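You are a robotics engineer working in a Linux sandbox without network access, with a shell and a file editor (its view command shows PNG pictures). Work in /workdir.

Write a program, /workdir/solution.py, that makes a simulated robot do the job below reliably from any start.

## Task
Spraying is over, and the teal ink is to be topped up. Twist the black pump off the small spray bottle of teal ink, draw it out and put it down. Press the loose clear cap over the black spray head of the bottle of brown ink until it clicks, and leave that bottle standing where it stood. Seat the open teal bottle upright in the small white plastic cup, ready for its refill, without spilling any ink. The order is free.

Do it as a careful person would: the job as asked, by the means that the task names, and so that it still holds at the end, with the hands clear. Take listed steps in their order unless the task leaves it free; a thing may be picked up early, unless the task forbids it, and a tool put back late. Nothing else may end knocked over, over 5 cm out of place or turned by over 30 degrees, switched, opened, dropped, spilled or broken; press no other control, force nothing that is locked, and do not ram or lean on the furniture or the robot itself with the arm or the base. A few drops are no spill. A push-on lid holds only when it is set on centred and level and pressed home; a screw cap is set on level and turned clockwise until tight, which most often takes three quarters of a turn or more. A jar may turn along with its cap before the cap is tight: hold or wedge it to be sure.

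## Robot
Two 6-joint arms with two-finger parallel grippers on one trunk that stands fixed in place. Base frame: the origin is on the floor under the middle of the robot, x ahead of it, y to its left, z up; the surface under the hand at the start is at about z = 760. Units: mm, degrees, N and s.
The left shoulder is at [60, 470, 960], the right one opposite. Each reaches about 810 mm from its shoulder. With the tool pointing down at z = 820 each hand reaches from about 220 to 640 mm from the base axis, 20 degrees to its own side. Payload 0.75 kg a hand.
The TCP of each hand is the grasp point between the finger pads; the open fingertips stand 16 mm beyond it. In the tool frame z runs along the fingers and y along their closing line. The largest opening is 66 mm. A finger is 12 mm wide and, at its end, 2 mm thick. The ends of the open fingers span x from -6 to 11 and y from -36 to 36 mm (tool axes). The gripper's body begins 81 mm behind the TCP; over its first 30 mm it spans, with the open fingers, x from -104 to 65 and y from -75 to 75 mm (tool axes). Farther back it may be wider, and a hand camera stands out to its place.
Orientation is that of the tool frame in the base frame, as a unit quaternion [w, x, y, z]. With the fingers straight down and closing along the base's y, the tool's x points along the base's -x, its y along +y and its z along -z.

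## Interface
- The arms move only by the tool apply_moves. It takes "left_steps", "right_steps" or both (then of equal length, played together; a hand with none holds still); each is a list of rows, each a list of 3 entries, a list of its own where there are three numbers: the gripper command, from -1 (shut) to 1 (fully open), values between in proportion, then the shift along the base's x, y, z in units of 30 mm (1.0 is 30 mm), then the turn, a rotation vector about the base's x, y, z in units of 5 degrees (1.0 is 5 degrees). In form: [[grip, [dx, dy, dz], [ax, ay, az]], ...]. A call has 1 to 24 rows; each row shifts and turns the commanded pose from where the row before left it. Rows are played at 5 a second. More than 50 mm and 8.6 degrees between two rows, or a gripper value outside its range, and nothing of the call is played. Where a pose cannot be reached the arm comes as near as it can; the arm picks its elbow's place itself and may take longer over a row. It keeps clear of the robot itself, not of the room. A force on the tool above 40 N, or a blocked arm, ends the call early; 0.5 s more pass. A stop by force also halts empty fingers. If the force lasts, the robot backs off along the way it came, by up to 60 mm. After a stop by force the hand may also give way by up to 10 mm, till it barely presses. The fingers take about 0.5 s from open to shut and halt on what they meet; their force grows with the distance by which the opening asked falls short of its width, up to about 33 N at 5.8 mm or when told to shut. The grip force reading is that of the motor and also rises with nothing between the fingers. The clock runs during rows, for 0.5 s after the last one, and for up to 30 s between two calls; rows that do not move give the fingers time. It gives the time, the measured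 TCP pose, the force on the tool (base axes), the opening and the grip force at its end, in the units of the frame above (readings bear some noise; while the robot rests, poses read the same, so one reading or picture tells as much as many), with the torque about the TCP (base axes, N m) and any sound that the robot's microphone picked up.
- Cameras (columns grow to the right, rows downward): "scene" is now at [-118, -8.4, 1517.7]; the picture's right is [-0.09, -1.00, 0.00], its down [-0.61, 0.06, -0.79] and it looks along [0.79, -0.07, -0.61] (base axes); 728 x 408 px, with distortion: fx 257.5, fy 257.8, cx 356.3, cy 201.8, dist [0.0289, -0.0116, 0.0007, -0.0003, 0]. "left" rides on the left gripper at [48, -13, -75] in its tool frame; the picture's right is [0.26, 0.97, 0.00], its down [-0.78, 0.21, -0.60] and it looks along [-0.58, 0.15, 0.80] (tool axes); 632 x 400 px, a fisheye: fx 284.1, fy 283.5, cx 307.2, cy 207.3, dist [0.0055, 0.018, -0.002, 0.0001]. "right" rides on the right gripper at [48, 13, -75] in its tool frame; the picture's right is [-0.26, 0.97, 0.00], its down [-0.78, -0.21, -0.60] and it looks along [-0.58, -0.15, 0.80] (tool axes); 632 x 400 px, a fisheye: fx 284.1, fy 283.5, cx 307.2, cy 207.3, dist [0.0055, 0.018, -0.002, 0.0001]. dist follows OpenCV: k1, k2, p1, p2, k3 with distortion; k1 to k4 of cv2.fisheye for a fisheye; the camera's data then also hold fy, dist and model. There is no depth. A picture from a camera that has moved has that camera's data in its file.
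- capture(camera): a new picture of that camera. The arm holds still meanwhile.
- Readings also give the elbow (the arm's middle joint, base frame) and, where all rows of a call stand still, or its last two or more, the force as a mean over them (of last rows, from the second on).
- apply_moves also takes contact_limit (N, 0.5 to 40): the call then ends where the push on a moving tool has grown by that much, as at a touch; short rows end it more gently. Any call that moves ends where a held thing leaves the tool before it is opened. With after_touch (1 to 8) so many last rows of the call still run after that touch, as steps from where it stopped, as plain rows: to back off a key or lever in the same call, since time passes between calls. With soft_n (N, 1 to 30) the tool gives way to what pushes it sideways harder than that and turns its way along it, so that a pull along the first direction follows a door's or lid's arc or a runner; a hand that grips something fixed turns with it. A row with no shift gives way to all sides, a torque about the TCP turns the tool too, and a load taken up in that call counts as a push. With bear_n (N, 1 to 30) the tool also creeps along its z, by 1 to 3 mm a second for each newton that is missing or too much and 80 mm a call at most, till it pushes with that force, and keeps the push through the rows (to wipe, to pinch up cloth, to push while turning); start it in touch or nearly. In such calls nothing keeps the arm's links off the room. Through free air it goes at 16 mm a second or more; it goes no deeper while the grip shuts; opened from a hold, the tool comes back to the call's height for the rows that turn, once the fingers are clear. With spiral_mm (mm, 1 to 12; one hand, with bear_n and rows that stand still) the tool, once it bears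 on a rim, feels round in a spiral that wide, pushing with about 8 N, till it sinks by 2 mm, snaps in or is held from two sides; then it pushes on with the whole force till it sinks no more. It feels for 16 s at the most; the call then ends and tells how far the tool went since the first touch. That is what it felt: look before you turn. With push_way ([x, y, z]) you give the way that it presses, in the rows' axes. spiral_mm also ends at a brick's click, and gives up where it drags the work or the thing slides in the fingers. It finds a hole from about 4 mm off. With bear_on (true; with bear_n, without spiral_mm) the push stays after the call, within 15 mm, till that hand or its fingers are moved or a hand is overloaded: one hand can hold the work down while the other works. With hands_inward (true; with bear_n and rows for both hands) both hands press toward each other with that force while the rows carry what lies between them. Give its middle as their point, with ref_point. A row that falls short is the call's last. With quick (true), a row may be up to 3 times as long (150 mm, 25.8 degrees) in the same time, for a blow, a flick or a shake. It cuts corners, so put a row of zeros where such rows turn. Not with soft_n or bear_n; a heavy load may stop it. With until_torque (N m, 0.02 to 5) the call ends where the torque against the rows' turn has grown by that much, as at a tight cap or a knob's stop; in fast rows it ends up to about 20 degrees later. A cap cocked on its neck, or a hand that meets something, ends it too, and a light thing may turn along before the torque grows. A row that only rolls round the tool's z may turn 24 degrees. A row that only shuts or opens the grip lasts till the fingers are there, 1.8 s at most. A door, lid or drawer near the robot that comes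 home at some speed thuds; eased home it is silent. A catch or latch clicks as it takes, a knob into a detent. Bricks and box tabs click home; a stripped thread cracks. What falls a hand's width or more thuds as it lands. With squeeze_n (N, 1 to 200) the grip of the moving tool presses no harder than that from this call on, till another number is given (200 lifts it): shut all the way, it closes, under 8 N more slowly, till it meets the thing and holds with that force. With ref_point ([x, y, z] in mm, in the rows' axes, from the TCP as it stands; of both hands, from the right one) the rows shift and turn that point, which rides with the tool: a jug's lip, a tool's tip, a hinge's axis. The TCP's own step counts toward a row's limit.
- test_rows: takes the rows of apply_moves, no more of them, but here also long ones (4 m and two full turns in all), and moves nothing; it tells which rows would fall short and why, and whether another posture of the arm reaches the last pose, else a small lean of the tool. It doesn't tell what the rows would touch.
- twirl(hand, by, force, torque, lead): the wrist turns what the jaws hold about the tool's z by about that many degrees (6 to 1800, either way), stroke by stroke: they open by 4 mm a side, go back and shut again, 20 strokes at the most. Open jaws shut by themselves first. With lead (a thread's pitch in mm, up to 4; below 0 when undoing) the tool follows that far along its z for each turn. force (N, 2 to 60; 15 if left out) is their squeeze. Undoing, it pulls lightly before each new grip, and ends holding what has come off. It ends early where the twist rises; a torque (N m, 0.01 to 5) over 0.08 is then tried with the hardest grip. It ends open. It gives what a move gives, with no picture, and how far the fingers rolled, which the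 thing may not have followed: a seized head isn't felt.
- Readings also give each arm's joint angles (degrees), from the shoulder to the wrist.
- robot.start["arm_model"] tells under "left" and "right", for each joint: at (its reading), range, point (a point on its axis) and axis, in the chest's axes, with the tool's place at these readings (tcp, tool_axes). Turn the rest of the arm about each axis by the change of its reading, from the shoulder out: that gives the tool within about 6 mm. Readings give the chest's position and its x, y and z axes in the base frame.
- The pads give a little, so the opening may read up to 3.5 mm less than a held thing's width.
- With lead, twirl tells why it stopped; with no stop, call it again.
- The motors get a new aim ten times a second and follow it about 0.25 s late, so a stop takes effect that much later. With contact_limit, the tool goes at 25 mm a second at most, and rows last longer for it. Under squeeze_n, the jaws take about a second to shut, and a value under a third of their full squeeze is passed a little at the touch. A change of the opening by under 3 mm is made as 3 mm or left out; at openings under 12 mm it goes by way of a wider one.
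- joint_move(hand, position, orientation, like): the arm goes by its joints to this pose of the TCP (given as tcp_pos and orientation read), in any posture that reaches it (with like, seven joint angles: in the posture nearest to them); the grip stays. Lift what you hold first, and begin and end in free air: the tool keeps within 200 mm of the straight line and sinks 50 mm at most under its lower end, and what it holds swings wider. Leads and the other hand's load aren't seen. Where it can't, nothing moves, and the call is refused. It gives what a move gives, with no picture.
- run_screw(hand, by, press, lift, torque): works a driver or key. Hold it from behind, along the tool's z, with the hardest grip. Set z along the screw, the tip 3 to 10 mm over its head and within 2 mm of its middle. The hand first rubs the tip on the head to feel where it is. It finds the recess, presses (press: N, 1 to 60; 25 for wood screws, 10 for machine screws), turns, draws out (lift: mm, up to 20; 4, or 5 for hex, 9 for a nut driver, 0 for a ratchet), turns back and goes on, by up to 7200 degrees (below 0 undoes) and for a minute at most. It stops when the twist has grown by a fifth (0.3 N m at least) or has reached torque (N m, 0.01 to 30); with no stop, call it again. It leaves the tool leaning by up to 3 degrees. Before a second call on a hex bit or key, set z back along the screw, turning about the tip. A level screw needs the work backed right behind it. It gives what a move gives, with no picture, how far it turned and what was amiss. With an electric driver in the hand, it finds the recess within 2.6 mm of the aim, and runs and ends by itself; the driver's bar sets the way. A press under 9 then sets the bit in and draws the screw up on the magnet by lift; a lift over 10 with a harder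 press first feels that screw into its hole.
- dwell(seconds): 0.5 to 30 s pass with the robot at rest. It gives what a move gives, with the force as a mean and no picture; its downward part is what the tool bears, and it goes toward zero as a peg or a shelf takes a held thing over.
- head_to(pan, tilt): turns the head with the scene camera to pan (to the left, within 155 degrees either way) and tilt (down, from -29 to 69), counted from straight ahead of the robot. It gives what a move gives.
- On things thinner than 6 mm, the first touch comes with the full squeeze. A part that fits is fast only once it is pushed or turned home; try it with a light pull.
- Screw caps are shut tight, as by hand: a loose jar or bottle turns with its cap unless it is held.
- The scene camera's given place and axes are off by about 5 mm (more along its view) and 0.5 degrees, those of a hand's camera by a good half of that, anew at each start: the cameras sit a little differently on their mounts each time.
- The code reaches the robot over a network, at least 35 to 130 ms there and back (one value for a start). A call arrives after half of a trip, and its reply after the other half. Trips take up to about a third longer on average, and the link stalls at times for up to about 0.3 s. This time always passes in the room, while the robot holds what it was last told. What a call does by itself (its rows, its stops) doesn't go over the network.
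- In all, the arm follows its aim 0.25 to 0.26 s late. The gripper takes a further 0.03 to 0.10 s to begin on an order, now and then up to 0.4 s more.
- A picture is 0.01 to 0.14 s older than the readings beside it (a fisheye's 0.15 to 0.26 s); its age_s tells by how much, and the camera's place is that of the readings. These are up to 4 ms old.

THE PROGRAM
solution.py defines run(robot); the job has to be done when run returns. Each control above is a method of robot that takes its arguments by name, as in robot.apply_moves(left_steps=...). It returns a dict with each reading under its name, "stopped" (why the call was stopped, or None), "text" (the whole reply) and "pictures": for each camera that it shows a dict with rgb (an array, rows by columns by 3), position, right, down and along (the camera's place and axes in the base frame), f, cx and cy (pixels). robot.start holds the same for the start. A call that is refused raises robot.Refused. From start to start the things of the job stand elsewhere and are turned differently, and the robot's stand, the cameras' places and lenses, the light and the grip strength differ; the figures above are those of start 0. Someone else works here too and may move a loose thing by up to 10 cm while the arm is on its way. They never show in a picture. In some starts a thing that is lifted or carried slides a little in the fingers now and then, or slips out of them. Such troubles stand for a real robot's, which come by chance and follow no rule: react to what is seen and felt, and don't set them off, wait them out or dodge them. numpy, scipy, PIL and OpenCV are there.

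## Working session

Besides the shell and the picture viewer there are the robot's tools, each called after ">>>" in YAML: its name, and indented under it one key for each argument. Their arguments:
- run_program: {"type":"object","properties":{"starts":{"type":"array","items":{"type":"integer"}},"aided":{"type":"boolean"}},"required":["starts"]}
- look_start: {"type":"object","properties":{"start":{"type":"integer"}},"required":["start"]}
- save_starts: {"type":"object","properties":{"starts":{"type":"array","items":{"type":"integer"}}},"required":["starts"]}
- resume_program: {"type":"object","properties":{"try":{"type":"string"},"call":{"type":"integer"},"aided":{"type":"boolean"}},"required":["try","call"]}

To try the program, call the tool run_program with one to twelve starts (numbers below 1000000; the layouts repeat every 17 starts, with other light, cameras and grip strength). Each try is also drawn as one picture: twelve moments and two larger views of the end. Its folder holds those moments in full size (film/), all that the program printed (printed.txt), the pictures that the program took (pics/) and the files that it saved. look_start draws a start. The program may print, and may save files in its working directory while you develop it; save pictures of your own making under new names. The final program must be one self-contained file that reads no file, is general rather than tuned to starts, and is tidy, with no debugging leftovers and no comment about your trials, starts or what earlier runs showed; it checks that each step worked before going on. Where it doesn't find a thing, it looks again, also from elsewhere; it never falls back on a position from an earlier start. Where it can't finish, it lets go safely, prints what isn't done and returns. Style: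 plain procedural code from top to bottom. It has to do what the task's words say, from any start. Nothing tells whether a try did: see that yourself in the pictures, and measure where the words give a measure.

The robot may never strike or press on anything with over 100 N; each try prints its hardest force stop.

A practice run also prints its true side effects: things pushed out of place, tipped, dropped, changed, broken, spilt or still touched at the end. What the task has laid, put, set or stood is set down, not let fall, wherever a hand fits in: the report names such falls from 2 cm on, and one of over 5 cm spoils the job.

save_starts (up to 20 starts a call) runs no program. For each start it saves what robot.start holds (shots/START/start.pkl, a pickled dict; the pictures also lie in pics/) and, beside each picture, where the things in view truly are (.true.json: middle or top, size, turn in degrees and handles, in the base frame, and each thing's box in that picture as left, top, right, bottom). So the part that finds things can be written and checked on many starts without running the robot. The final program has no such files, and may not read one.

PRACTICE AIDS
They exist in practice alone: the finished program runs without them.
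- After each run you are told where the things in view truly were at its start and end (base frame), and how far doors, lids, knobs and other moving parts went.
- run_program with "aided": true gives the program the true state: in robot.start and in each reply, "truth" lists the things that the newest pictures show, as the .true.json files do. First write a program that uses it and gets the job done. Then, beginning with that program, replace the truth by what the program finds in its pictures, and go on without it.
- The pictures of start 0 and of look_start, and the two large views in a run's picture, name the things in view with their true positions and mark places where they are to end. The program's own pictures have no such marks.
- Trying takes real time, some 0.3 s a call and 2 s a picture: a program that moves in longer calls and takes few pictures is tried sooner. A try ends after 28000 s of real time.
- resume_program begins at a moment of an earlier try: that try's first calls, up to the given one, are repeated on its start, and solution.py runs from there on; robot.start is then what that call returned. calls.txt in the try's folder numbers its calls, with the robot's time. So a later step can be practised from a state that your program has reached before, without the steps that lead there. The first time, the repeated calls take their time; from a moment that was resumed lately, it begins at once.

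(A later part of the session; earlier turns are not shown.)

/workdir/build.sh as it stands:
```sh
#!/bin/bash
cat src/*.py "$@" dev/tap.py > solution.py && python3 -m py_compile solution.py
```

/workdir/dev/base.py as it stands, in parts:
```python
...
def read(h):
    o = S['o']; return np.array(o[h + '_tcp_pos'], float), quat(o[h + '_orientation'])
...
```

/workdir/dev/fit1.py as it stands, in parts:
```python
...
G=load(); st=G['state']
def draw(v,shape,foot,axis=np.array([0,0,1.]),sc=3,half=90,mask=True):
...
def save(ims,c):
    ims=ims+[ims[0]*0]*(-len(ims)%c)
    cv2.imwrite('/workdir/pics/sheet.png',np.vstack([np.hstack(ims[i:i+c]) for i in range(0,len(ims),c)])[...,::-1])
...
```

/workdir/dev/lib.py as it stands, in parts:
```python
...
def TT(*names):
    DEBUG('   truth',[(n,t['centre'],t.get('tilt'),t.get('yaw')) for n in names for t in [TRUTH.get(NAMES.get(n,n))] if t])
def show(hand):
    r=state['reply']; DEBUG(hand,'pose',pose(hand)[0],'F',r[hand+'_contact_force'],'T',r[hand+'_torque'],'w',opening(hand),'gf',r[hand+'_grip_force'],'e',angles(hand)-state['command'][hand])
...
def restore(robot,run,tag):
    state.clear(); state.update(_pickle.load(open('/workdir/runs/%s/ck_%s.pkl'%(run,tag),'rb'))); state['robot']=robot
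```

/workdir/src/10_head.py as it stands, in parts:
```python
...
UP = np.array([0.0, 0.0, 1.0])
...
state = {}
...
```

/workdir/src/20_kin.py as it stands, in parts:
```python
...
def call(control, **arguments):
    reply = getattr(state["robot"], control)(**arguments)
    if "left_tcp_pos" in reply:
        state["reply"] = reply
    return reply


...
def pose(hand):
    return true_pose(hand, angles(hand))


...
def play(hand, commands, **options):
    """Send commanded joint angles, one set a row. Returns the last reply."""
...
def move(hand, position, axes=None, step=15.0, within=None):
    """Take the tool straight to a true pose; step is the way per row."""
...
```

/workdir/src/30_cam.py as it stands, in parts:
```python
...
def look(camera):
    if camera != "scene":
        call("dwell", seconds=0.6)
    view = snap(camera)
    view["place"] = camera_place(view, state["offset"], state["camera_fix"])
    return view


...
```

```bash
cd /workdir; cat src/50_plan.py src/55_moves.py dev/tap.py dev/lib.py dev/a2.py dev/off.py
```

```text
# ---------------------------------------------------------------- postures

def finger_outline(width, side):
    """Points on one finger in the tool frame, with the fingers this far apart."""
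    return np.array([(x, side * (width / 2 + thickness), 16 - back) for back in range(0, 97, 16)
                     for x in (-6 - 0.12 * back, 9 + 0.1 * back) for thickness in (0, 2.5 + 0.4 * back)])


def hand_outline(width):
    """Points on the whole gripper in its tool frame."""
    points = list(finger_outline(width, -1)) + list(finger_outline(width, 1))
    points += itertools.product((-22, 22), (-75, -50, -25, 0, 25, 50, 75), (-81, -111))
    points += itertools.product((-111, -87, -63, -40), (-22, 0, 22), (-95, -134))
    points += itertools.product((44, 65), (-30, 0, 30), (-68, -100))
    points += itertools.product((-35, 35), (-35, 35), (-150, -200))
    return np.array(points, float)


def clearance(points, skip=()):
    """Least distance of these points from the platform and the standing things."""
    gaps = [np.maximum(points[:, 0] - PLATFORM_FRONT, points[:, 2] - PLATFORM_TOP)]
    for name, foot in state["things"].items():
        if name not in skip:
            radius, height = BULK[name]
            gaps.append(np.maximum(np.linalg.norm((points - foot)[:, :2], axis=1) - radius,
                                   points[:, 2] - foot[2] - height))
    return np.min(gaps)


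def posture(hand, position, axes):
    """Motor angles for a pose and their cost, which grows near full stretch and a straight wrist."""
    wrist = position - WRIST_TO_TCP * axes[:, 2]
    stretch = np.linalg.norm(wrist - SHOULDER[hand])
    if not 170 < stretch < 592:
        return None, np.inf
    q = np.array([-SIDE[hand] * bearing(hand, wrist), 15, 90, 0, 70, 0])
    for _ in range(12):
        now, now_axes, jacobian = forward(hand, q + state["offset"][hand])
        arm = jacobian[:3, :3] + np.cross(WRIST_TO_TCP * now_axes[:, 2], jacobian[3:, :3].T).T
        q[:3] += np.clip(np.degrees(np.linalg.solve(arm, wrist - now + WRIST_TO_TCP * now_axes[:, 2])), -20, 20)
    q[3:] = -state["offset"][hand][3:] + [0, 90, 0]
    _, bent_axes, jacobian = forward(hand, q + state["offset"][hand])
    forearm, down = jacobian[3:, 3], bent_axes[:, 2]
    q[3] += np.degrees(np.arctan2(np.cross(forearm, down) @ axes[:, 2], down @ axes[:, 2]))
    q[4] += angle_between(jacobian[:3, 4] * -1, axes[:, 2]) - 90
    _, now_axes, jacobian = forward(hand, q + state["offset"][hand])
    q[5] += turn_between(now_axes, axes) @ jacobian[3:, 5]
    q = inverse(hand, position, axes, q)
    limits = state["model"][hand]["range"]
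    if q is None or np.any(q < limits[:, 0] + 6) or np.any(q > limits[:, 1] - 6):
        return None, np.inf
    return q, max(0, stretch - 535, 260 - stretch) ** 2 / 120 + max(0, 22 - q[4]) ** 2 / 6 + max(0, abs(q[3]) - 60) / 4


def approach_cost(hand, position, axes, width, skip, rise):
    """Cost of coming straight down on a point with these tool axes."""
    points = position + hand_outline(width) @ axes.T
    gap = clearance(points, skip)
    if gap < 4 or points[:, 2].min() < TABLE + 1:
        return np.inf
    ways = (np.zeros(3), rise * UP, -60 * axes[:, 2])
    return max(0, 25 - gap) ** 2 / 8 + max(posture(hand, position + way, axes)[1] for way in ways)


def plan(hand, stops, width, skip, tilts):
    """The cheapest (cost, tilt, swing) that serves all stops, each given as (position, rise above it)."""
    best = (1e3, 0, 0)
    for tilt in tilts:
        for swing in (0, 20, -20, 40, -40, 60, -60, 90, -90):
            cost = 0.6 * abs(tilt) + abs(swing) / 15
            for position, rise in stops:
                if cost < best[0]:
                    axes = tool_axes(bearing(hand, position) + swing, tilt)
                    cost += approach_cost(hand, position, axes, width, skip, rise)
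            best = min(best, (cost, tilt, swing))
    return best


# ---------------------------------------------------------------- moving among the things

def high_point(hand, position, axes):
    """A pose that the arm can take well above this one, drawn in toward the shoulder if need be."""
    inward = unit((SHOULDER[hand] - position) * [1, 1, 0])
    options = []
    for way in range(0, 200, 20):
        point = np.r_[(position + way * inward)[:2], max(position[2], TABLE + 195)]
        q, cost = posture(hand, point, axes)
        options.append((cost + way / 8, way, point, q))
    cost, _, point, q = min(options)
    if q is None:
        raise Failure("the %s hand cannot get above %s" % (hand, np.round(position)))
    return point, q


def rise(hand):
    position, axes = pose(hand)
    if position[2] < TABLE + 190:
        point = high_point(hand, position, axes)[0]
        if position[2] < TABLE + 130 and np.linalg.norm((point - position)[:2]) > 10:
            move(hand, np.r_[position[:2], TABLE + 140], axes, step=30)
        move(hand, point, axes, step=30)


def reach_over(hand, position, axes):
    """Bring the hand over the things and down to a pose."""
    rise(hand)
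    point, q = high_point(hand, position, axes)
    travel(hand, q)
    if position[2] < TABLE + 130 and np.linalg.norm((point - position)[:2]) > 10:
        move(hand, np.r_[position[:2], TABLE + 140], axes, step=30)
    move(hand, position, axes, step=30)




# ---- development wrapper
import pickle as _pickle, time as _time
_LOG = []
TRUTH = {}
TIPW = 2.0
def DEBUG(*a):
    np.set_printoptions(precision=2, suppress=True, linewidth=200)
    DEBUG2(*a)
    print("[%.0f #%d]" % (state["reply"].get("clock", 0), len(_LOG)), *a)
def DEBUG2(*a):
    _FINE.append('[%.0f #%d] ' % (state['reply'].get('clock', 0), len(_LOG)) + ' '.join(map(str, a)))
_FINE = []
def _note(o):
    for t in o.get('truth') or []:
        if 'size' in t and 'centre' in t: TRUTH[t['name']] = t
class _Tap:
    def __init__(s, robot):
        s.r = robot; s.start = robot.start; s.Refused = robot.Refused
        _LOG.append(('start', {}, robot.start)); _note(robot.start)
    def __getattr__(s, n):
        f = getattr(s.r, n)
        def g(**k):
            o = f(**k); _LOG.append((n, k, o)); _note(o)
            if n != 'capture':
                extra = [l for l in o['text'].split('\n') if l and not l.startswith(('left_', 'right_', 'chest', 'head pan', 'clock', 'left joints', 'right joints'))]
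                if extra: DEBUG('  TEXT', n, extra)
            return o
        return g
_run = run
def run(robot):
    try:
        _run(_Tap(robot))
    finally:
        _pickle.dump(_LOG, open('log.pkl', 'wb'))
        _pickle.dump({k: state.get(k) for k in ('offset', 'camera_fix', 'mount', 'things')}, open('state.pkl', 'wb'))
        open('fine.txt', 'w').write('\n'.join(_FINE))
        print('cpu', _time.process_time())
NAMES={'teal':'teal ink mister','brown':'brown ink mister','cap':'brown ink mister clear overcap','cup':'mixing cup','pump':'teal ink mister pump collar'}
def TT(*names):
    DEBUG('   truth',[(n,t['centre'],t.get('tilt'),t.get('yaw')) for n in names for t in [TRUTH.get(NAMES.get(n,n))] if t])
def show(hand):
    r=state['reply']; DEBUG(hand,'pose',pose(hand)[0],'F',r[hand+'_contact_force'],'T',r[hand+'_torque'],'w',opening(hand),'gf',r[hand+'_grip_force'],'e',angles(hand)-state['command'][hand])
def checkpoint(tag):
    S={k:v for k,v in state.items() if k not in ('robot','views')}
    _pickle.dump(S,open('ck_%s.pkl'%tag,'wb')); DEBUG('CHECKPOINT',tag,'call',len(_LOG)-1)
def restore(robot,run,tag):
    state.clear(); state.update(_pickle.load(open('/workdir/runs/%s/ck_%s.pkl'%(run,tag),'rb'))); state['robot']=robot
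def setup(robot):
    begin(robot)
    centre, mat = work_centre()
    views = survey(centre); calibrate(views, (centre + mat) / 2)
    for name in ('brown','teal','cup','cap'):
        state['things'][name] = search(name, views[1:], centre, 420)
    TT('brown','teal','cup','cap')
def side_view(hand, name, swing):
    foot=state['things'][name]; best=(1e3,)
    for tilt in (25,35,45):
        for turn_by in (70,-70,50,-50,35,-35):
            axes=tool_axes(bearing(hand,foot)+swing+turn_by,tilt); p=foot+BULK[name][1]*UP-62*axes[:,2]
            cost=approach_cost(hand,p,axes,66,(),30)+(70-abs(turn_by))/2
            if cost<best[0]: best=(cost,p,axes)
    reach_over(hand,*best[1:]); return look(hand)
def run(robot):
    setup(robot); th=state['things']; hand='left'
    cost,tilt,swing=plan(hand,[(th['cap']+22*UP,120),(th['brown']+103*UP,40)],52,('cap','brown'),range(-20,51,5)); DEBUG('plan',cost,tilt,swing)
    vb=side_view(hand,'brown',swing); DEBUG('brown side',fit_shape([vb],SHAPES['brown'],th['brown']))
    v1=side_view(hand,'cap',swing); DEBUG('cap side',fit_shape([v1],SHAPES['cap'],th['cap']))
    axes=tool_axes(bearing(hand,th['cap'])+swing,tilt)
    reach_over(hand,th['cap']+22*UP-50*axes[:,2],axes); v2=look(hand); DEBUG('cap main',fit_shape([v2],SHAPES['cap'],th['cap']))
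    f,_,s=fit_shape([v1,v2],SHAPES['cap'],th['cap'],shifts=np.eye(3)*2.5); DEBUG('cap both',f,s); th['cap']=f
    set_grip(hand,50); move(hand,f+22*UP,axes,step=10,within=.8); v3=look(hand)
    f,_,s=fit_shape([v1,v3],SHAPES['cap'],f,shifts=np.eye(3)*1.5); DEBUG('cap near',f,s)
    set_grip(hand,0,25); show(hand); p,a=pose(hand); held=a.T@(f-p)*[1,0,1]; DEBUG('held',held); TT('cap')
    v=look(hand); f2,_,s=fit_shape([v],SHAPES['cap'],p+a@held,shifts=np.eye(3)[:2]); DEBUG('held seen',a.T@(f2-p),s)
    move(hand,p+125*UP); v=look(hand); p,a=pose(hand); f2,ax,s=fit_shape([v],SHAPES['cap'],p+a@held,shifts=np.eye(3)); DEBUG('held seen',a.T@(f2-p),s)
    axes=tool_axes(bearing(hand,th['brown'])+swing,tilt)
    move(hand,th['brown']+118*UP-axes@held,axes); v=look(hand); DEBUG('brown main',fit_shape([v],SHAPES['brown'],th['brown']))
    f,_,s=fit_shape([v,vb],SHAPES['brown'],th['brown'],shifts=np.eye(3)*2.5); DEBUG('brown both',f,s); th['brown']=f
    # observer
    yaw=bearing(hand,f)+swing+90; ax=tool_axes(yaw,62); p=f+92*UP-50*ax[:,2]; DEBUG('observer',posture('right',p,ax)); reach_over('right',p,ax)
    move(hand,f+110*UP-axes@held,axes,within=.7); move(hand,f+92*UP-axes@held,axes,step=6,within=.5)
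    look('left'); look('right'); TT('cap','brown'); show(hand)
    state['x']=(held,axes); checkpoint('over')
# offline access to the sources
import sys, pickle, glob, numpy as np
np.set_printoptions(precision=2, suppress=True, linewidth=200)
def load(*extra):
    G={'DEBUG':print,'DEBUG2':print,'TIPW':2.0}
    for f in sorted(glob.glob('/workdir/src/*.py'))+list(extra): exec(compile(open(f).read(),f,'exec'),G)
    return G
class Fake:
    def __init__(s,start): s.start=start
def restore(G,run):
    L=pickle.load(open(run+'/log.pkl','rb')); S=pickle.load(open(run+'/state.pkl','rb'))
    G['begin'](Fake(L[0][2])); st=G['state']
    for k in ('offset','camera_fix'): st[k]=S[k]
    views=[]; truth={}
    for i,(n,k,o) in enumerate(L):
        if 'left_tcp_pos' in o: st['reply']=o
        for t in o.get('truth') or []:
            if 'centre' in t: truth[t['name']]=t
        if n=='capture':
            c=k['camera']; p=o['pictures'][c]
            v={'camera':c,'picture':p,'rgb':np.asarray(p['rgb']).astype(np.float32),'i':i,'truth':dict(truth),'reply':st['reply']}
            v['grey']=v['rgb'].mean(2)
            if c!='scene': v['q'],v['opening']=G['angles'](c),G['opening'](c)
            v['place']=G['camera_place'](v,st['offset'],st['camera_fix']); views.append(v)
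    return L,views,truth
```

```bash
cd /workdir; python3 - <<'E'
s=open('dev/a2.py').read()
i=s.index("    # observer"); j=s.index("    move(hand,f+110*UP")
s=s[:i]+s[j:]
s=s.replace("look('left'); look('right'); TT","look('left'); TT")
open('dev/a2.py','w').write(s)
E
./build.sh dev/lib.py dev/a2.py; cat dev/fit1.py; ls runs
```

```text
from off import *
import cv2,time,re
from ov import NAMES
G=load(); st=G['state']
def draw(v,shape,foot,axis=np.array([0,0,1.]),sc=3,half=90,mask=True):
    P=G['edge_points'](shape,foot[None],axis[None],v['place'][0])[0][0]; U=G['project'](v,P)
    rgb=255*(v['rgb']/255)**0.75
    if mask: rgb=rgb+(1-G['view_mask'](v))[...,None]*[0,0,50]
    im=cv2.resize(np.clip(rgb,0,255).astype(np.uint8),None,fx=sc,fy=sc,interpolation=cv2.INTER_CUBIC)
    for u in U: cv2.circle(im,tuple(np.round((u+.5)*sc-.5).astype(int).tolist()),1,(255,0,0),-1)
    c=np.round((U.max(0)+U.min(0))/2*sc).astype(int); h=int(half*sc)
    im=np.pad(im,((h,h),(h,h),(0,0))); c=np.clip(c,0,np.array(im.shape[1::-1])-2*h)
    return im[c[1]:c[1]+2*h,c[0]:c[0]+2*h].copy()
def save(ims,c):
    ims=ims+[ims[0]*0]*(-len(ims)%c)
    cv2.imwrite('/workdir/pics/sheet.png',np.vstack([np.hstack(ims[i:i+c]) for i in range(0,len(ims),c)])[...,::-1])
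if __name__=='__main__':
  for run in sys.argv[1:]:
    L,views,truth=restore(G,'/workdir/runs/'+run); ims=[]
    for l in open('/workdir/runs/'+run+'/printed.txt'):
        m=re.match(r'\[\d+ #(\d+)\] view (\w+) (\w+) (\S+) (\S+)',l)
        if not m: continue
        v=min(views,key=lambda v:abs(v['i']+1-int(m[1]))); n=m[3]; f=np.array(truth[NAMES[n]]['centre'][:2]+[760.]); t=time.time()
        a,_,s=G['fit_shape']([v],G['SHAPES'][n],f)
        b,_,s3=G['fit_shape']([v],G['SHAPES'][n],a,shifts=np.eye(3)*2.5)
        print(m[1],m[2],n,m[4],m[5],(a-f)[:2],'%.2f'%s,'|',b-f,'%.2f'%s3,np.round(v['q']),'%.2fs'%(time.time()-t))
        ims.append(draw(v,G['SHAPES'][n],b,sc=1.7,half=90))
    save(ims,6)
002_start0
003_start0
003_start8
004_start2
005_start0
005_start3
005_start5
005_start6
006_start2
007_start0
007_start3
008_start0
008_start9
009_start0
```

>>> run_program:
  starts: [0]
  aided: true

```text
start 0: the program ran to its end; ended at 140 s after 116 calls; force stops 0; side effects: brown mister overcap is still touched; picture: runs/010_start0/film.png
truly, at the start (base frame, mm): teal ink mister middle [420.0, -150.0, 797.0], turned -90.0 degrees; brown ink mister pump collar middle [420.0, 0.0, 806.0], turned -90.0 degrees; mixing cup top [433.0, 231.0, 764.0], turned 154.0 degrees; teal ink mister spray head middle [420.0, -150.0, 859.0], slid to -0.0 (shut 0.0, open 5.0); teal ink mister clear overcap middle [420.0, -150.0, 856.0], turned -90.0 degrees; teal ink mister pump collar middle [420.0, -150.0, 806.0], turned -90.0 degrees; brown ink mister spray head middle [420.0, 0.0, 859.0], slid to -0.0 (shut 0.0, open 5.0); brown ink mister clear overcap middle [330.0, 100.0, 775.0], turned -90.0 degrees; brown ink mister middle [420.0,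 0.0, 797.0], turned -90.0 degrees; mixing cup middle [433.0, 231.0, 788.0], turned 154.0 degrees; felt wax dauber middle [550.0, -380.0, 793.0], turned -90.0 degrees
truly, at the end (base frame, mm): teal ink mister middle [420.0, -150.0, 797.0], turned -90.0 degrees; brown ink mister pump collar middle [420.0, 0.0, 806.0], turned -90.0 degrees; mixing cup top [433.0, 231.0, 764.0], turned 154.0 degrees; brown ink mister clear overcap middle [419.0, 1.0, 864.0], turned -89.0 degrees; brown ink mister spray head middle [420.0, 0.0, 859.0], slid to -0.0 (shut 0.0, open 5.0); brown ink mister middle [420.0, 0.0, 797.0], turned -90.0 degrees; teal ink mister pump collar middle [420.0, -150.0, 806.0], turned -90.0 degrees; mixing cup middle [433.0, 231.0, 788.0], turned 154.0 degrees; filigree diamond ornament middle [651.0, 153.0, 763.0], turned -90.0 degrees; keyhole ornament middle [668.0, 185.0, 763.0], turned -90.0 degrees; scroll ornament middle [700.0, 142.0, 763.0], turned -90.0 degrees; silicone craft mat middle [725.0, 90.0, 760.0], turned -90.0 degrees; paint-stained paper sheet middle [684.0, 180.0, 762.0], its own corners [[532.0, 280.0, 761.0], [540.0, 70.0, 761.0], [828.0, 86.0, 778.0], [829.0, 290.0, 765.0]], 100% lying open; acanthus leaf ornament middle [682.0, 222.0, 764.0], turned -90.0 degrees; clock dial ornament middle [725.0, 178.0, 763.0], turned -90.0 degrees; paper blossom middle [800.0, -25.0, 783.0], turned -90.0 degrees
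truly, parts that move: teal ink mister spray head slides from 0 (shut) to 5 (open) mm: -0 at the start, -0 to -0 on the way, -0 at the end; brown ink mister spray head slides from 0 (shut) to 5 (open) mm: -0 at the start, -0 to -0 on the way, -0 at the end
[64 #69] calibration {'left': 4073, 'right': 4054, 'scene': 361} [[ 0.19 -0.07 -0.21 -0.8   2.19 -3.  ]
 [ 1.08  0.29 -0.11 -2.35  0.16 -0.94]
 [-0.29 -0.39  2.73 -0.   -0.06 -0.01]
 [-1.47 -2.05  3.13  0.19  0.08  0.21]
 [ 0.58 -2.45 -0.01  0.67 -0.13  0.04]] median 0.17693113464778676 tips [-0.1 -0.1  0.2 -0.1 -0.3 -0.2  0.1 -0. ] [[[218.1, 126.6], [400.8, 170.4]], [[216.0, 175.1], [399.1, 130.5]]]
[64 #69] search brown [416.29   0.94 760.  ] 1.1041795030598223 0.15053754 next [ 1.1   0.89  0.   -0.02]
[64 #69] search teal [ 416.29 -149.06  760.  ] 0.8995708538720846 -0.04266066 next [ 0.9   0.01 -0.01 -0.01]
[64 #69] search cup [428.29 233.94 760.  ] 1.1500831803827154  next [1.15 0.28 0.25 0.22]
[64 #69] search cap [325.29 100.94 760.  ] 0.9865494880441112  next [0.99 0.29 0.28 0.28]
[64 #69]    truth [('brown', [420.0, 0.0, 797.0], 0, -90.0), ('teal', [420.0, -150.0, 797.0], 0, -90.0), ('cup', [433.0, 231.0, 788.0], 0, 154.0), ('cap', [330.0, 100.0, 775.0], 0, -90.0)]
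[64 #69] plan 12.093286091558964 15 0
[94 #74] brown side (array([416.24,   1.7 , 760.  ]), array([0., 0., 1.]), np.float64(1.4315177655998137))
[101 #81] cap side (array([326.29, 101.53, 760.  ]), array([0., 0., 1.]), np.float64(0.9131017489202108))
[109 #88] cap main (array([325.81, 102.05, 760.  ]), array([0., 0., 1.]), np.float64(1.1430975147850853))
[109 #88] cap both [326.59 101.63 758.91] 1.051436731219039
[115 #93] cap near [325.26 102.49 760.21] 1.1318096554319022
[117 #94] left pose [326.56 102.34 780.4 ] F [-0.5, -1.1, 0.1] T [0.24, 0.06, -0.03] w 23.5 gf 22.2 e [-0.02  1.13  0.29 -0.    0.3   0.  ]
[117 #94] held [ 5.85 -0.   19.34]
[117 #94]    truth [('cap', [330.0, 101.0, 776.0], 1, -90.0)]
[118 #96] held seen [ 5.13  1.37 19.53] 0.7180271269040815
[124 #100] held seen [ 5.56 -1.7  25.03] 0.5499486866400582
[129 #104] brown main (array([415.93,   0.94, 760.  ]), array([0., 0., 1.]), np.float64(1.1806267501393881))
[129 #104] brown both [415.95   1.48 760.36] 1.2823344179705616
[140 #117]    truth [('cap', [419.0, 1.0, 864.0], 0, -89.0), ('brown', [420.0, 0.0, 797.0], 0, -90.0)]
[140 #117] left pose [415.74   1.23 871.96] F [-4.6, 7.8, -2.2] T [-0.3, -0.25, -0.02] w 23.5 gf 22.4 e [ 0.01  1.59  0.36  0.    0.18 -0.  ]
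[140 #117] CHECKPOINT over call 116
cpu 28.63370654
```

```bash
cd /workdir; ls runs/010_start0 runs/010_start0/pics | head -80; tail -50 runs/010_start0/fine.txt; cat > dev/v1.py <<'E'
from fit1 import *
L,views,truth=restore(G,'/workdir/runs/'+sys.argv[1]); ims=[]
held=np.array([5.85,0,19.34]); a0=None
for v in views[-4:]:
    p,a=G['true_pose']('left',v['q'])
    if a0 is None: a0=a
    ims.append(draw(v,G['SHAPES']['cap'],p+a@held,a@a0.T@[0,0,1.],sc=3.5,half=70,mask=False)); print(v['i'],v['truth']['brown ink mister clear overcap']['centre'],p+a@held)
save(ims,4)
E
cd dev; python3 v1.py 010_start0
```

```text
runs/010_start0:
calls.txt
ck_over.pkl
film
film.png
fine.txt
log.pkl
pics
printed.txt
solution.py
state.pkl

runs/010_start0/pics:
000_left.json
000_left.png
000_right.json
000_right.png
000_scene.json
000_scene.png
002_scene.json
002_scene.png
006_scene.json
006_scene.png
009_left.json
009_left.png
012_left.json
012_left.png
016_left.json
016_left.png
019_left.json
019_left.png
023_left.json
023_left.png
026_left.json
026_left.png
030_left.json
030_left.png
033_left.json
033_left.png
037_left.json
037_left.png
040_left.json
040_left.png
045_right.json
045_right.png
048_right.json
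048_right.png
052_right.json
052_right.png
055_right.json
055_right.png
059_right.json
059_right.png
062_right.json
062_right.png
066_right.json
066_right.png
069_right.json
069_right.png
073_right.json
073_right.png
076_right.json
076_right.png
083_left.json
083_left.png
091_left.json
091_left.png
100_left.json
100_left.png
106_left.json
106_left.png
109_left.json
109_left.png
114_left.json
114_left.png
119_left.json
119_left.png
133_left.json
133_left.png
[64 #69] calibration {'left': 4073, 'right': 4054, 'scene': 361} [[ 0.19 -0.07 -0.21 -0.8   2.19 -3.  ]
 [ 1.08  0.29 -0.11 -2.35  0.16 -0.94]
 [-0.29 -0.39  2.73 -0.   -0.06 -0.01]
 [-1.47 -2.05  3.13  0.19  0.08  0.21]
 [ 0.58 -2.45 -0.01  0.67 -0.13  0.04]] median 0.17693113464778676 tips [-0.1 -0.1  0.2 -0.1 -0.3 -0.2  0.1 -0. ] [[[218.1, 126.6], [400.8, 170.4]], [[216.0, 175.1], [399.1, 130.5]]]
[64 #69] search brown [416.29   0.94 760.  ] 1.1041795030598223 0.15053754 next [ 1.1   0.89  0.   -0.02]
[64 #69] search teal [ 416.29 -149.06  760.  ] 0.8995708538720846 -0.04266066 next [ 0.9   0.01 -0.01 -0.01]
[64 #69] search cup [428.29 233.94 760.  ] 1.1500831803827154  next [1.15 0.28 0.25 0.22]
[64 #69] search cap [325.29 100.94 760.  ] 0.9865494880441112  next [0.99 0.29 0.28 0.28]
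[64 #69]    truth [('brown', [420.0, 0.0, 797.0], 0, -90.0), ('teal', [420.0, -150.0, 797.0], 0, -90.0), ('cup', [433.0, 231.0, 788.0], 0, 154.0), ('cap', [330.0, 100.0, 775.0], 0, -90.0)]
[64 #69] plan 12.093286091558964 15 0
[93 #72]    moved left [ 1.5 -0.   1.3]
[94 #74] brown side (array([416.24,   1.7 , 760.  ]), array([0., 0., 1.]), np.float64(1.4315177655998137))
[96 #76]    moved left [ 1.8 -0.  -0. ]
[99 #79]    moved left [0.6 0.9 0.3]
[101 #81] cap side (array([326.29, 101.53, 760.  ]), array([0., 0., 1.]), np.float64(0.9131017489202108))
[103 #83]    moved left [ 1.4 -0.1 -0.1]
[108 #86]    moved left [-1.  -0.4  0.9]
[109 #88] cap main (array([325.81, 102.05, 760.  ]), array([0., 0., 1.]), np.float64(1.1430975147850853))
[109 #88] cap both [326.59 101.63 758.91] 1.051436731219039
[113 #90]    settle left [-0.  -0.4  0.7] 0.5 [ 0.09 -0.21  0.32 -0.29 -0.59  0.45]
[114 #91]    moved left [ 0.3 -0.9  1. ]
[115 #93] cap near [325.26 102.49 760.21] 1.1318096554319022
[117 #94] left pose [326.56 102.34 780.4 ] F [-0.5, -1.1, 0.1] T [0.24, 0.06, -0.03] w 23.5 gf 22.2 e [-0.02  1.13  0.29 -0.    0.3   0.  ]
[117 #94] held [ 5.85 -0.   19.34]
[117 #94]    truth [('cap', [330.0, 101.0, 776.0], 1, -90.0)]
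[118 #96] held seen [ 5.13  1.37 19.53] 0.7180271269040815
[122 #98]    moved left [-0.3 -0.8  0.8]
[124 #100] held seen [ 5.56 -1.7  25.03] 0.5499486866400582
[128 #102]    moved left [1.5 0.1 0.7]
[129 #104] brown main (array([415.93,   0.94, 760.  ]), array([0., 0., 1.]), np.float64(1.1806267501393881))
[129 #104] brown both [415.95   1.48 760.36] 1.2823344179705616
[130 #105]    settle left [ 0.2 -0.1 -1.4] 0.11 [-0.04  0.09  0.12  0.09 -0.24 -0.15]
[131 #106]    settle left [-1.2 -0.2  1.8] 0.25 [ 0.04 -0.31  0.23  0.22 -0.03 -0.15]
[132 #107]    settle left [ 0.4 -0.6  2.2] 0.56 [-0.09 -0.31  0.24  0.31 -0.42 -0.25]
[132 #108]    settle left [-0.4  0.5 -1.3] 0.37 [-0.12 -0.23  0.7   0.4  -0.65 -0.25]
[133 #109]    settle left [-0.9  1.5 -2.1] 0.37 [-0.14 -0.19  0.71  0.4  -0.36 -0.25]
[134 #110]    settle left [ 0.4 -0.1 -1.1] 0.33 [-0.14  0.07  0.09  0.39 -0.26 -0.25]
[135 #111]    settle left [-0.  -0.1 -1. ] 0.37 [-0.11  0.1   0.    0.4  -0.06 -0.45]
[135 #112]    moved left [-0.3  0.  -1.9]
[137 #113]    settle left [ 0.2  0.3 -0.7] 0.18 [-0.03 -0.03  0.2  -0.   -0.23  0.15]
[138 #114]    settle left [0.2 0.1 0.7] 0.21 [-0.02 -0.12  0.11  0.   -0.12  0.15]
[138 #115]    moved left [0.2 0.1 0.6]
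[140 #117]    truth [('cap', [419.0, 1.0, 864.0], 0, -89.0), ('brown', [420.0, 0.0, 797.0], 0, -90.0)]
[140 #117] left pose [415.74   1.23 871.96] F [-4.6, 7.8, -2.2] T [-0.3, -0.25, -0.02] w 23.5 gf 22.4 e [ 0.01  1.59  0.36  0.    0.18 -0.  ]
[140 #117] CHECKPOINT over call 11695 [331.0, 101.0, 776.0] [326.36 102.67 760.36]
99 [331.0, 103.0, 896.0] [325.99 104.04 884.38]
103 [419.0, 0.0, 889.0] [414.72   0.81 877.32]
116 [419.0, 1.0, 864.0] [415.31   1.83 851.76]
```

View /workdir/pics/sheet.png

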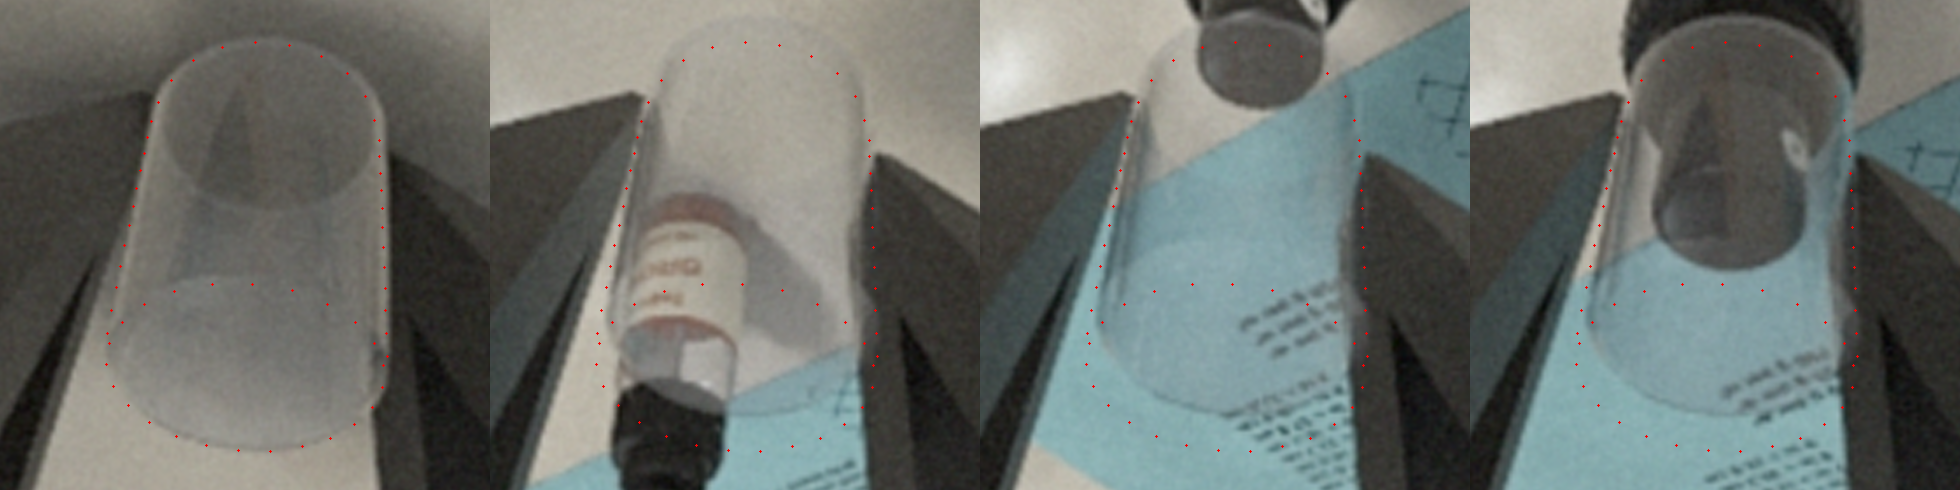

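```bash
cd /workdir; cat > dev/a3.py <<'E'
def run(robot):
    restore(robot,'010_start0','over'); hand='left'; show(hand)
    still=[[-1,[0,0,0],[0,0,0]]]
    call('apply_moves',left_steps=still*10,bear_n=6,push_way=[0,0,-1]); show(hand); look(hand); TT('cap','brown')
    call('apply_moves',left_steps=still*3,bear_n=15,push_way=[0,0,-1],spiral_mm=3); show(hand); look(hand); TT('cap','brown')
E
./build.sh dev/lib.py dev/a3.py; tail -4 runs/010_start0/calls.txt
```

```text
113 137.8 s apply_moves
114 138.5 s apply_moves
115 139.8 s dwell
116 139.8 s capture
```

>>> resume_program:
  try: "010_start0"
  call: 116
  aided: true

```text
start 0: the program ran to its end; ended at 162 s after 6 calls; force stops 0; side effects: brown mister overcap is still touched; picture: runs/011_start0/film.png
truly, at the start (base frame, mm): teal ink mister middle [420.0, -150.0, 797.0], turned -90.0 degrees; brown ink mister pump collar middle [420.0, 0.0, 806.0], turned -90.0 degrees; mixing cup top [433.0, 231.0, 764.0], turned 154.0 degrees; teal ink mister spray head middle [420.0, -150.0, 859.0], slid to -0.0 (shut 0.0, open 5.0); teal ink mister clear overcap middle [420.0, -150.0, 856.0], turned -90.0 degrees; teal ink mister pump collar middle [420.0, -150.0, 806.0], turned -90.0 degrees; brown ink mister spray head middle [420.0, 0.0, 859.0], slid to -0.0 (shut 0.0, open 5.0); brown ink mister clear overcap middle [330.0, 100.0, 775.0], turned -90.0 degrees; brown ink mister middle [420.0, 0.0, 797.0], turned -90.0 degrees; mixing cup middle [433.0, 231.0, 788.0], turned 154.0 degrees; felt wax dauber middle [550.0, -380.0, 793.0], turned -90.0 degrees
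truly, at the end (base frame, mm): teal ink mister middle [420.0, -150.0, 797.0], turned -90.0 degrees; brown ink mister pump collar middle [421.0, -1.0, 806.0], turned -89.0 degrees; mixing cup top [433.0, 231.0, 764.0], turned 154.0 degrees; brown ink mister clear overcap middle [422.0, -3.0, 863.0], turned -90.0 degrees; brown ink mister spray head middle [421.0, -1.0, 859.0], slid to -0.0 (shut 0.0, open 5.0); brown ink mister middle [421.0, -1.0, 797.0], turned -89.0 degrees; teal ink mister clear overcap middle [420.0, -150.0, 856.0], turned -90.0 degrees; teal ink mister pump collar middle [420.0, -150.0, 806.0], turned -90.0 degrees; mixing cup middle [433.0, 231.0, 788.0], turned 154.0 degrees; filigree diamond ornament middle [651.0, 153.0, 763.0], turned -90.0 degrees; keyhole ornament middle [668.0, 185.0, 763.0], turned -90.0 degrees; scroll ornament middle [700.0, 142.0, 763.0], turned -90.0 degrees; silicone craft mat middle [725.0, 90.0, 760.0], turned -90.0 degrees; paint-stained paper sheet middle [684.0, 180.0, 762.0], its own corners [[532.0, 280.0, 761.0], [540.0, 70.0, 761.0], [828.0, 86.0, 778.0], [829.0, 290.0, 765.0]], 100% lying open; acanthus leaf ornament middle [682.0, 222.0, 764.0], turned -90.0 degrees; clock dial ornament middle [725.0, 178.0, 763.0], turned -90.0 degrees
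truly, parts that move: teal ink mister spray head slides from 0 (shut) to 5 (open) mm: -0 at the start, -0 to -0 on the way, -0 at the end; brown ink mister spray head slides from 0 (shut) to 5 (open) mm: -0 at the start, -0 to -0 on the way, -0 at the end
[140 #1] left pose [415.74   1.23 871.96] F [-4.6, 7.8, -2.2] T [-0.3, -0.25, -0.02] w 23.5 gf 22.4 e [ 0.01  1.59  0.36  0.    0.18 -0.  ]
[142 #2] left pose [418.61  -2.77 869.73] F [10.4, -13.5, 11.2] T [0.45, 0.23, -0.01] w 23.5 gf 22.1 e [ 0.02  1.54  1.23  0.01 -2.48 -0.  ]
[144 #4]    truth [('cap', [422.0, -3.0, 863.0], 1, -89.0), ('brown', [420.0, -1.0, 797.0], 1, -90.0)]
[144 #5]   TEXT apply_moves ['the left tool went since the first touch: [-0.7, 0.3, -0.7]']
[160 #5] left pose [417.83  -2.17 868.8 ] F [10.9, -14.1, 15.7] T [0.31, 0.07, -0.02] w 23.5 gf 22.0 e [ 0.02  0.09  4.49  0.1  -6.19 -1.  ]
[162 #7]    truth [('cap', [422.0, -3.0, 863.0], 1, -90.0), ('brown', [421.0, -1.0, 797.0], 0, -89.0)]
cpu 0.466085046
```

```bash
cd /workdir; cat > dev/v1.py <<'E'
from fit1 import *
L,views,truth=restore(G,'/workdir/runs/'+sys.argv[1]); ims=[]
v=views[-1]; p,a=G['true_pose']('left',v['q'])
f=np.array([415.95,1.48,760.36])
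ims.append(draw(v,G['SHAPES']['brown'],f,sc=5,half=100,mask=False))
ims.append(draw(v,G['SHAPES']['cap'],f+[0,0,88],sc=5,half=100,mask=True))
save(ims,2)
E
cd dev; python3 v1.py 010_start0
```

```text
(no output)
```

View /workdir/pics/sheet.png

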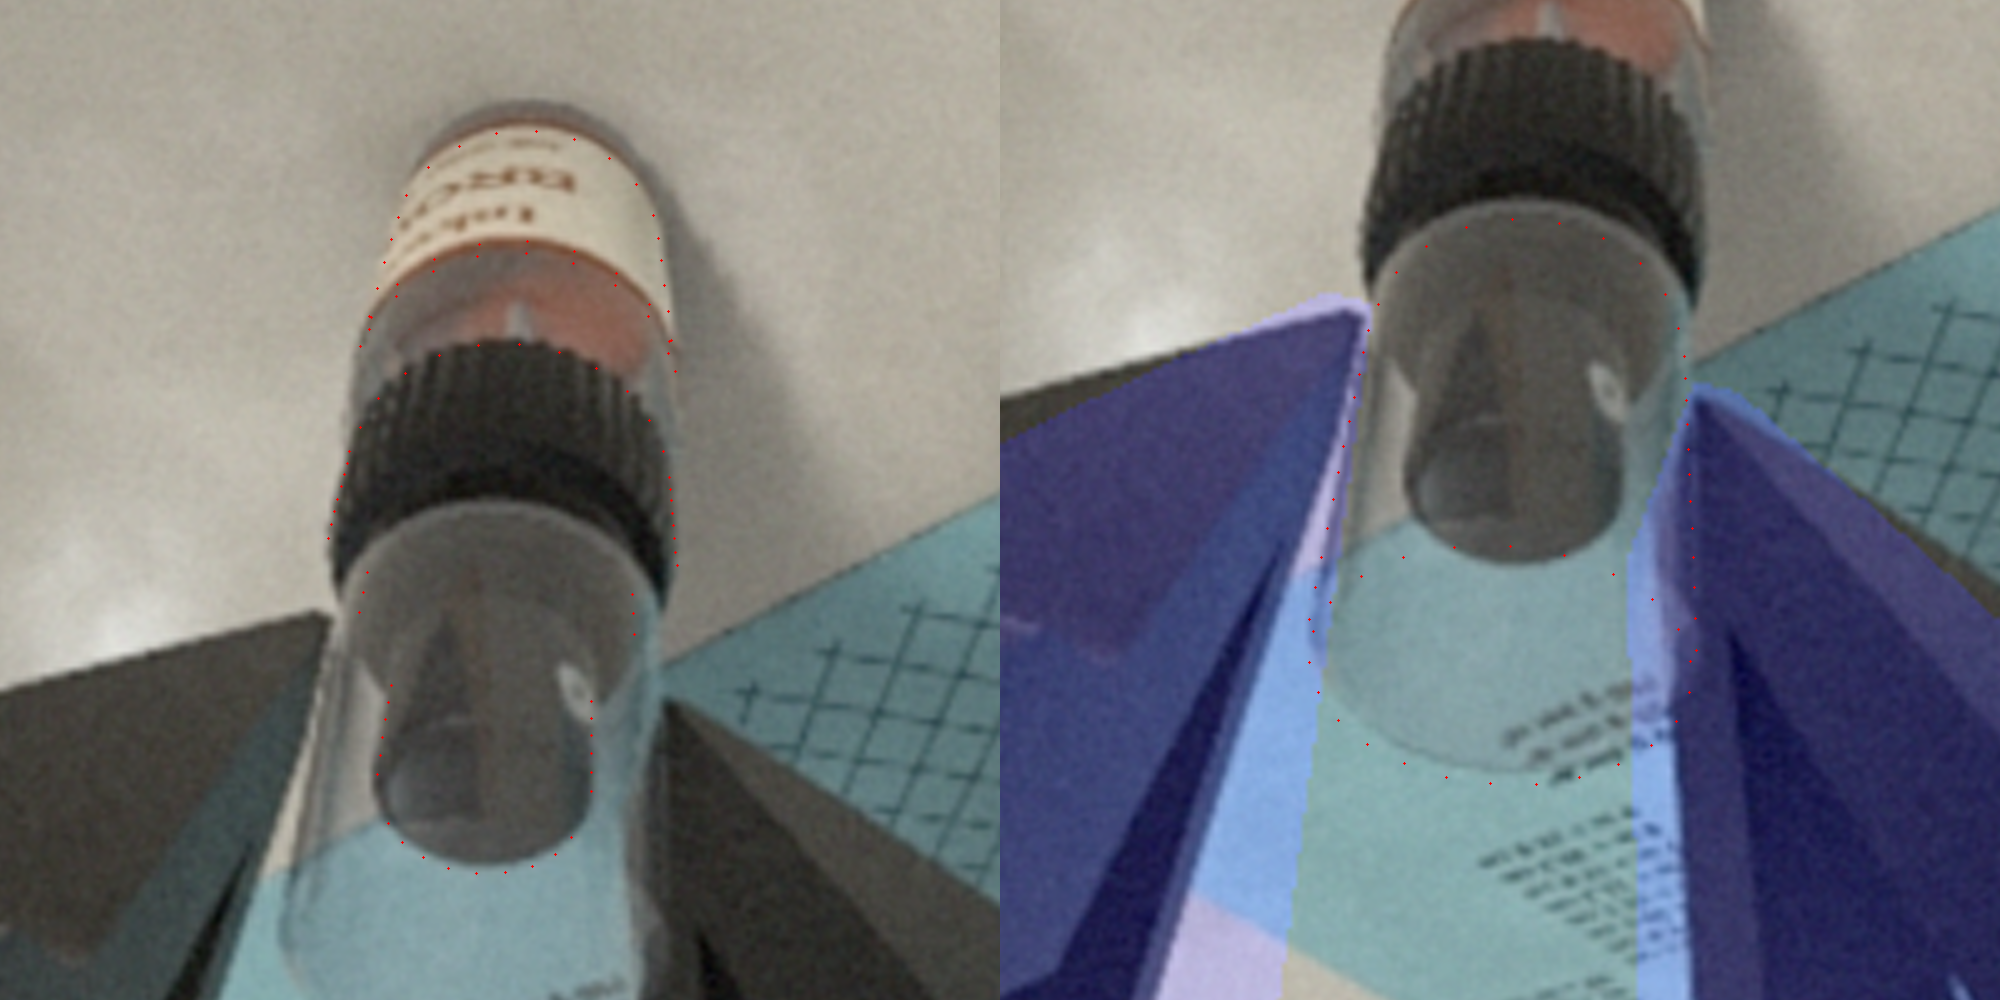

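```bash
cd /workdir; cat dev/stiff.py; cat dev/a1.py | sed -n 25,65p
```

```text
import sys; sys.path.insert(0,'/workdir/dev')
from geo import *
np.set_printoptions(precision=2,suppress=True,linewidth=200)
V,L=loadpics('runs/004_start2/log.pkl'); idx=[0,1,3,4,5,6]
for h in('left','right'):
    m=L[0][2]['arm_model'][h]; cmd=None; E=[];T=[]
    for n,k,o in L:
        if n=='joint_move' and k['hand']==h: cmd=(np.array(k['position']),quat(k['orientation']))
        if n=='apply_moves' and h+'_steps' in k and cmd:
            for g,d,w in k[h+'_steps']: cmd=(cmd[0]+30*np.array(d),Rot.from_rotvec(np.radians(5*np.array(w))).as_matrix()@cmd[1])
        if n=='dwell' and cmd:
            q=np.array(o[h+'_joint angles']); p,R,ax,pt=fk(m,q); J=np.vstack([np.cross(ax,p-pt).T,ax.T])
            e=np.degrees(np.linalg.solve(J,np.r_[cmd[0]-p,Rot.from_matrix(cmd[1]@R.T).as_rotvec()]))
            F=np.r_[np.array(o.get(h+'_mean force',o[h+'_contact_force']))/1000,o[h+'_torque']]
            E.append(e);T.append(J.T@F)
    E=np.array(E);T=np.array(T)
    for j in range(6):
        a,b=np.polyfit(E[:,j],T[:,j],1); print(h,j,'Nm/deg %.3f'%a,'zero at %.2f'%(-b/a),'corr %.2f'%np.corrcoef(E[:,j],T[:,j])[0,1],'tau range',T[:,j].min().round(2),T[:,j].max().round(2))
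for s,pts in((5,[(329,150),(400,215),(600,395),(210,221)]),(2,[(240,266),(400,288),(560,310)])):
    pic=pickle.load(open(f'shots/{s}/start.pkl','rb'))['pictures']['scene']; p,R=campose(pic); d=rays(pic,np.array(pts,float))@R.T
    print(p+d*((833-p[2])/d[:,2])[:,None])
for s,pts in((6,[(120,310),(400,314),(612,318)]),(5,[(110,211),(500,232)])):
    pic=pickle.load(open(f'shots/{s}/start.pkl','rb'))['pictures']['scene']; p,R=campose(pic); d=rays(pic,np.array(pts,float))@R.T
    X=p+d*((760-p[2])/d[:,2])[:,None]; print(X,(X[:,0]+X[:,1])/2**.5)
def show(hand):
    r=state['reply']; DEBUG(hand,'pose',pose(hand)[0],'F',r[hand+'_contact_force'],'T',r[hand+'_torque'],'w',opening(hand),'gf',r[hand+'_grip_force'],'e',angles(hand)-state['command'][hand])
def pick(hand,name,height,tilt,swing,squeeze):
    for _ in range(3):
        foot=state['things'][name]; axes=tool_axes(bearing(hand,foot)+swing,tilt); grasp=foot+height*UP
        reach_over(hand,grasp-(BULK[name][1]-height+45)*axes[:,2],axes)
        look(hand); refresh(name)
        if np.linalg.norm(state['things'][name]-foot)<5: break
        DEBUG('moved',name)
    set_grip(hand,52)
    move(hand,grasp,axes,step=10,within=0.8)
    look(hand); TT(name)
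    set_grip(hand,0,squeeze); show(hand)
    p,a=pose(hand); look(hand); TT(name)
    state['held'][hand]=(a.T@(T(name)-p)*[1,0,1],a.T@UP); DEBUG('held',state['held'][hand])
def tool_for(hand,foot,axes): return foot-axes@state['held'][hand][0]
def setup(robot):
    begin(robot)
    centre=np.mean([T('teal'),T('brown')],0)
    views=survey(centre); calibrate(views,centre+[100,100,0]); refresh(*NAMES)
def cap_job():
    th=state['things']; hand='left'
    cost,tilt,swing=plan(hand,[(th['cap']+22*UP,120),(th['brown']+103*UP,40)],52,('cap','brown'),range(-20,51,5)); DEBUG('plan',cost,tilt,swing)
    pick(hand,'cap',22,tilt,swing,15)
    p,a=pose(hand); move(hand,p+20*UP,step=8); look(hand); TT('cap'); show(hand)
    move(hand,p+122*UP); look(hand)
    axes=tool_axes(bearing(hand,th['brown'])+swing,tilt)
    move(hand,tool_for(hand,th['brown']+122*UP,axes),axes); look(hand); refresh('brown'); TT('cap','brown')
    move(hand,tool_for(hand,th['brown']+110*UP,axes),axes,within=0.7); look(hand); TT('cap','brown')
    move(hand,tool_for(hand,th['brown']+94*UP,axes),axes,step=6,within=0.6); look(hand); TT('cap','brown'); show(hand)
    goal=line(hand,tool_for(hand,th['brown']+84*UP,axes),axes)[-1]
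    follow(hand,line(hand,tool_for(hand,th['brown']+84*UP,axes),axes,4)); look(hand); TT('cap','brown'); show(hand)
    for i in range(10):
        q=angles(hand); c=state['command'][hand].copy()
        c[1]+=0.6; e=goal-q; e[1]=0; c+=0.7*e*(np.abs(e)>[.05,0,.1,.3,.3,.3])
        r=play(hand,[c]); look(hand); TT('cap','brown'); show(hand); DEBUG('sound',r.get('sound'), [k for k in r if 'left' not in k and 'right' not in k])
        if 'click' in r['text']: break
    relax(hand); set_grip(hand,45); look(hand); TT('cap','brown')
    p,a=pose(hand); move(hand,p-70*a[:,2]); look(hand); TT('cap','brown'); rise(hand); park(hand)
def run(robot):
    setup(robot); cap_job(); look('scene')
```

```bash
cd /workdir; python3 dev/stiff.py 2>&1 | head -12
cat > dev/a3.py <<'E'
def run(robot):
    restore(robot,'010_start0','over'); hand='left'; show(hand)
    p,a=pose(hand)
    for i in range(10):
        c=state['command'][hand].copy(); c[1]+=0.5
        r=play(hand,[c]); show(hand)
        if i%2: look(hand); TT('cap','brown')
        if 'click' in r['text']: break
E
./build.sh dev/lib.py dev/a3.py
```

```text
left 0 Nm/deg -1.064 zero at -0.05 corr -0.22 tau range -2.84 2.87
left 1 Nm/deg -1.668 zero at -0.81 corr -0.71 tau range -3.09 5.28
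left 2 Nm/deg -8.255 zero at -0.36 corr -0.85 tau range -5.97 6.4
left 3 Nm/deg -0.198 zero at 0.11 corr -0.14 tau range -0.93 0.87
left 4 Nm/deg -0.605 zero at -0.49 corr -0.08 tau range -3.89 4.02
left 5 Nm/deg -0.118 zero at -0.09 corr -0.55 tau range -0.16 0.13
right 0 Nm/deg -2.187 zero at 0.02 corr -0.33 tau range -2.53 2.96
right 1 Nm/deg -1.812 zero at -0.88 corr -0.74 tau range -3.15 5.62
right 2 Nm/deg -7.993 zero at -0.32 corr -0.88 tau range -5.96 6.39
right 3 Nm/deg -0.012 zero at 1.26 corr -0.01 tau range -0.98 1.13
right 4 Nm/deg -0.416 zero at 0.36 corr -0.04 tau range -4.43 3.96
right 5 Nm/deg -0.076 zero at 0.01 corr -0.30 tau range -0.12 0.11
```

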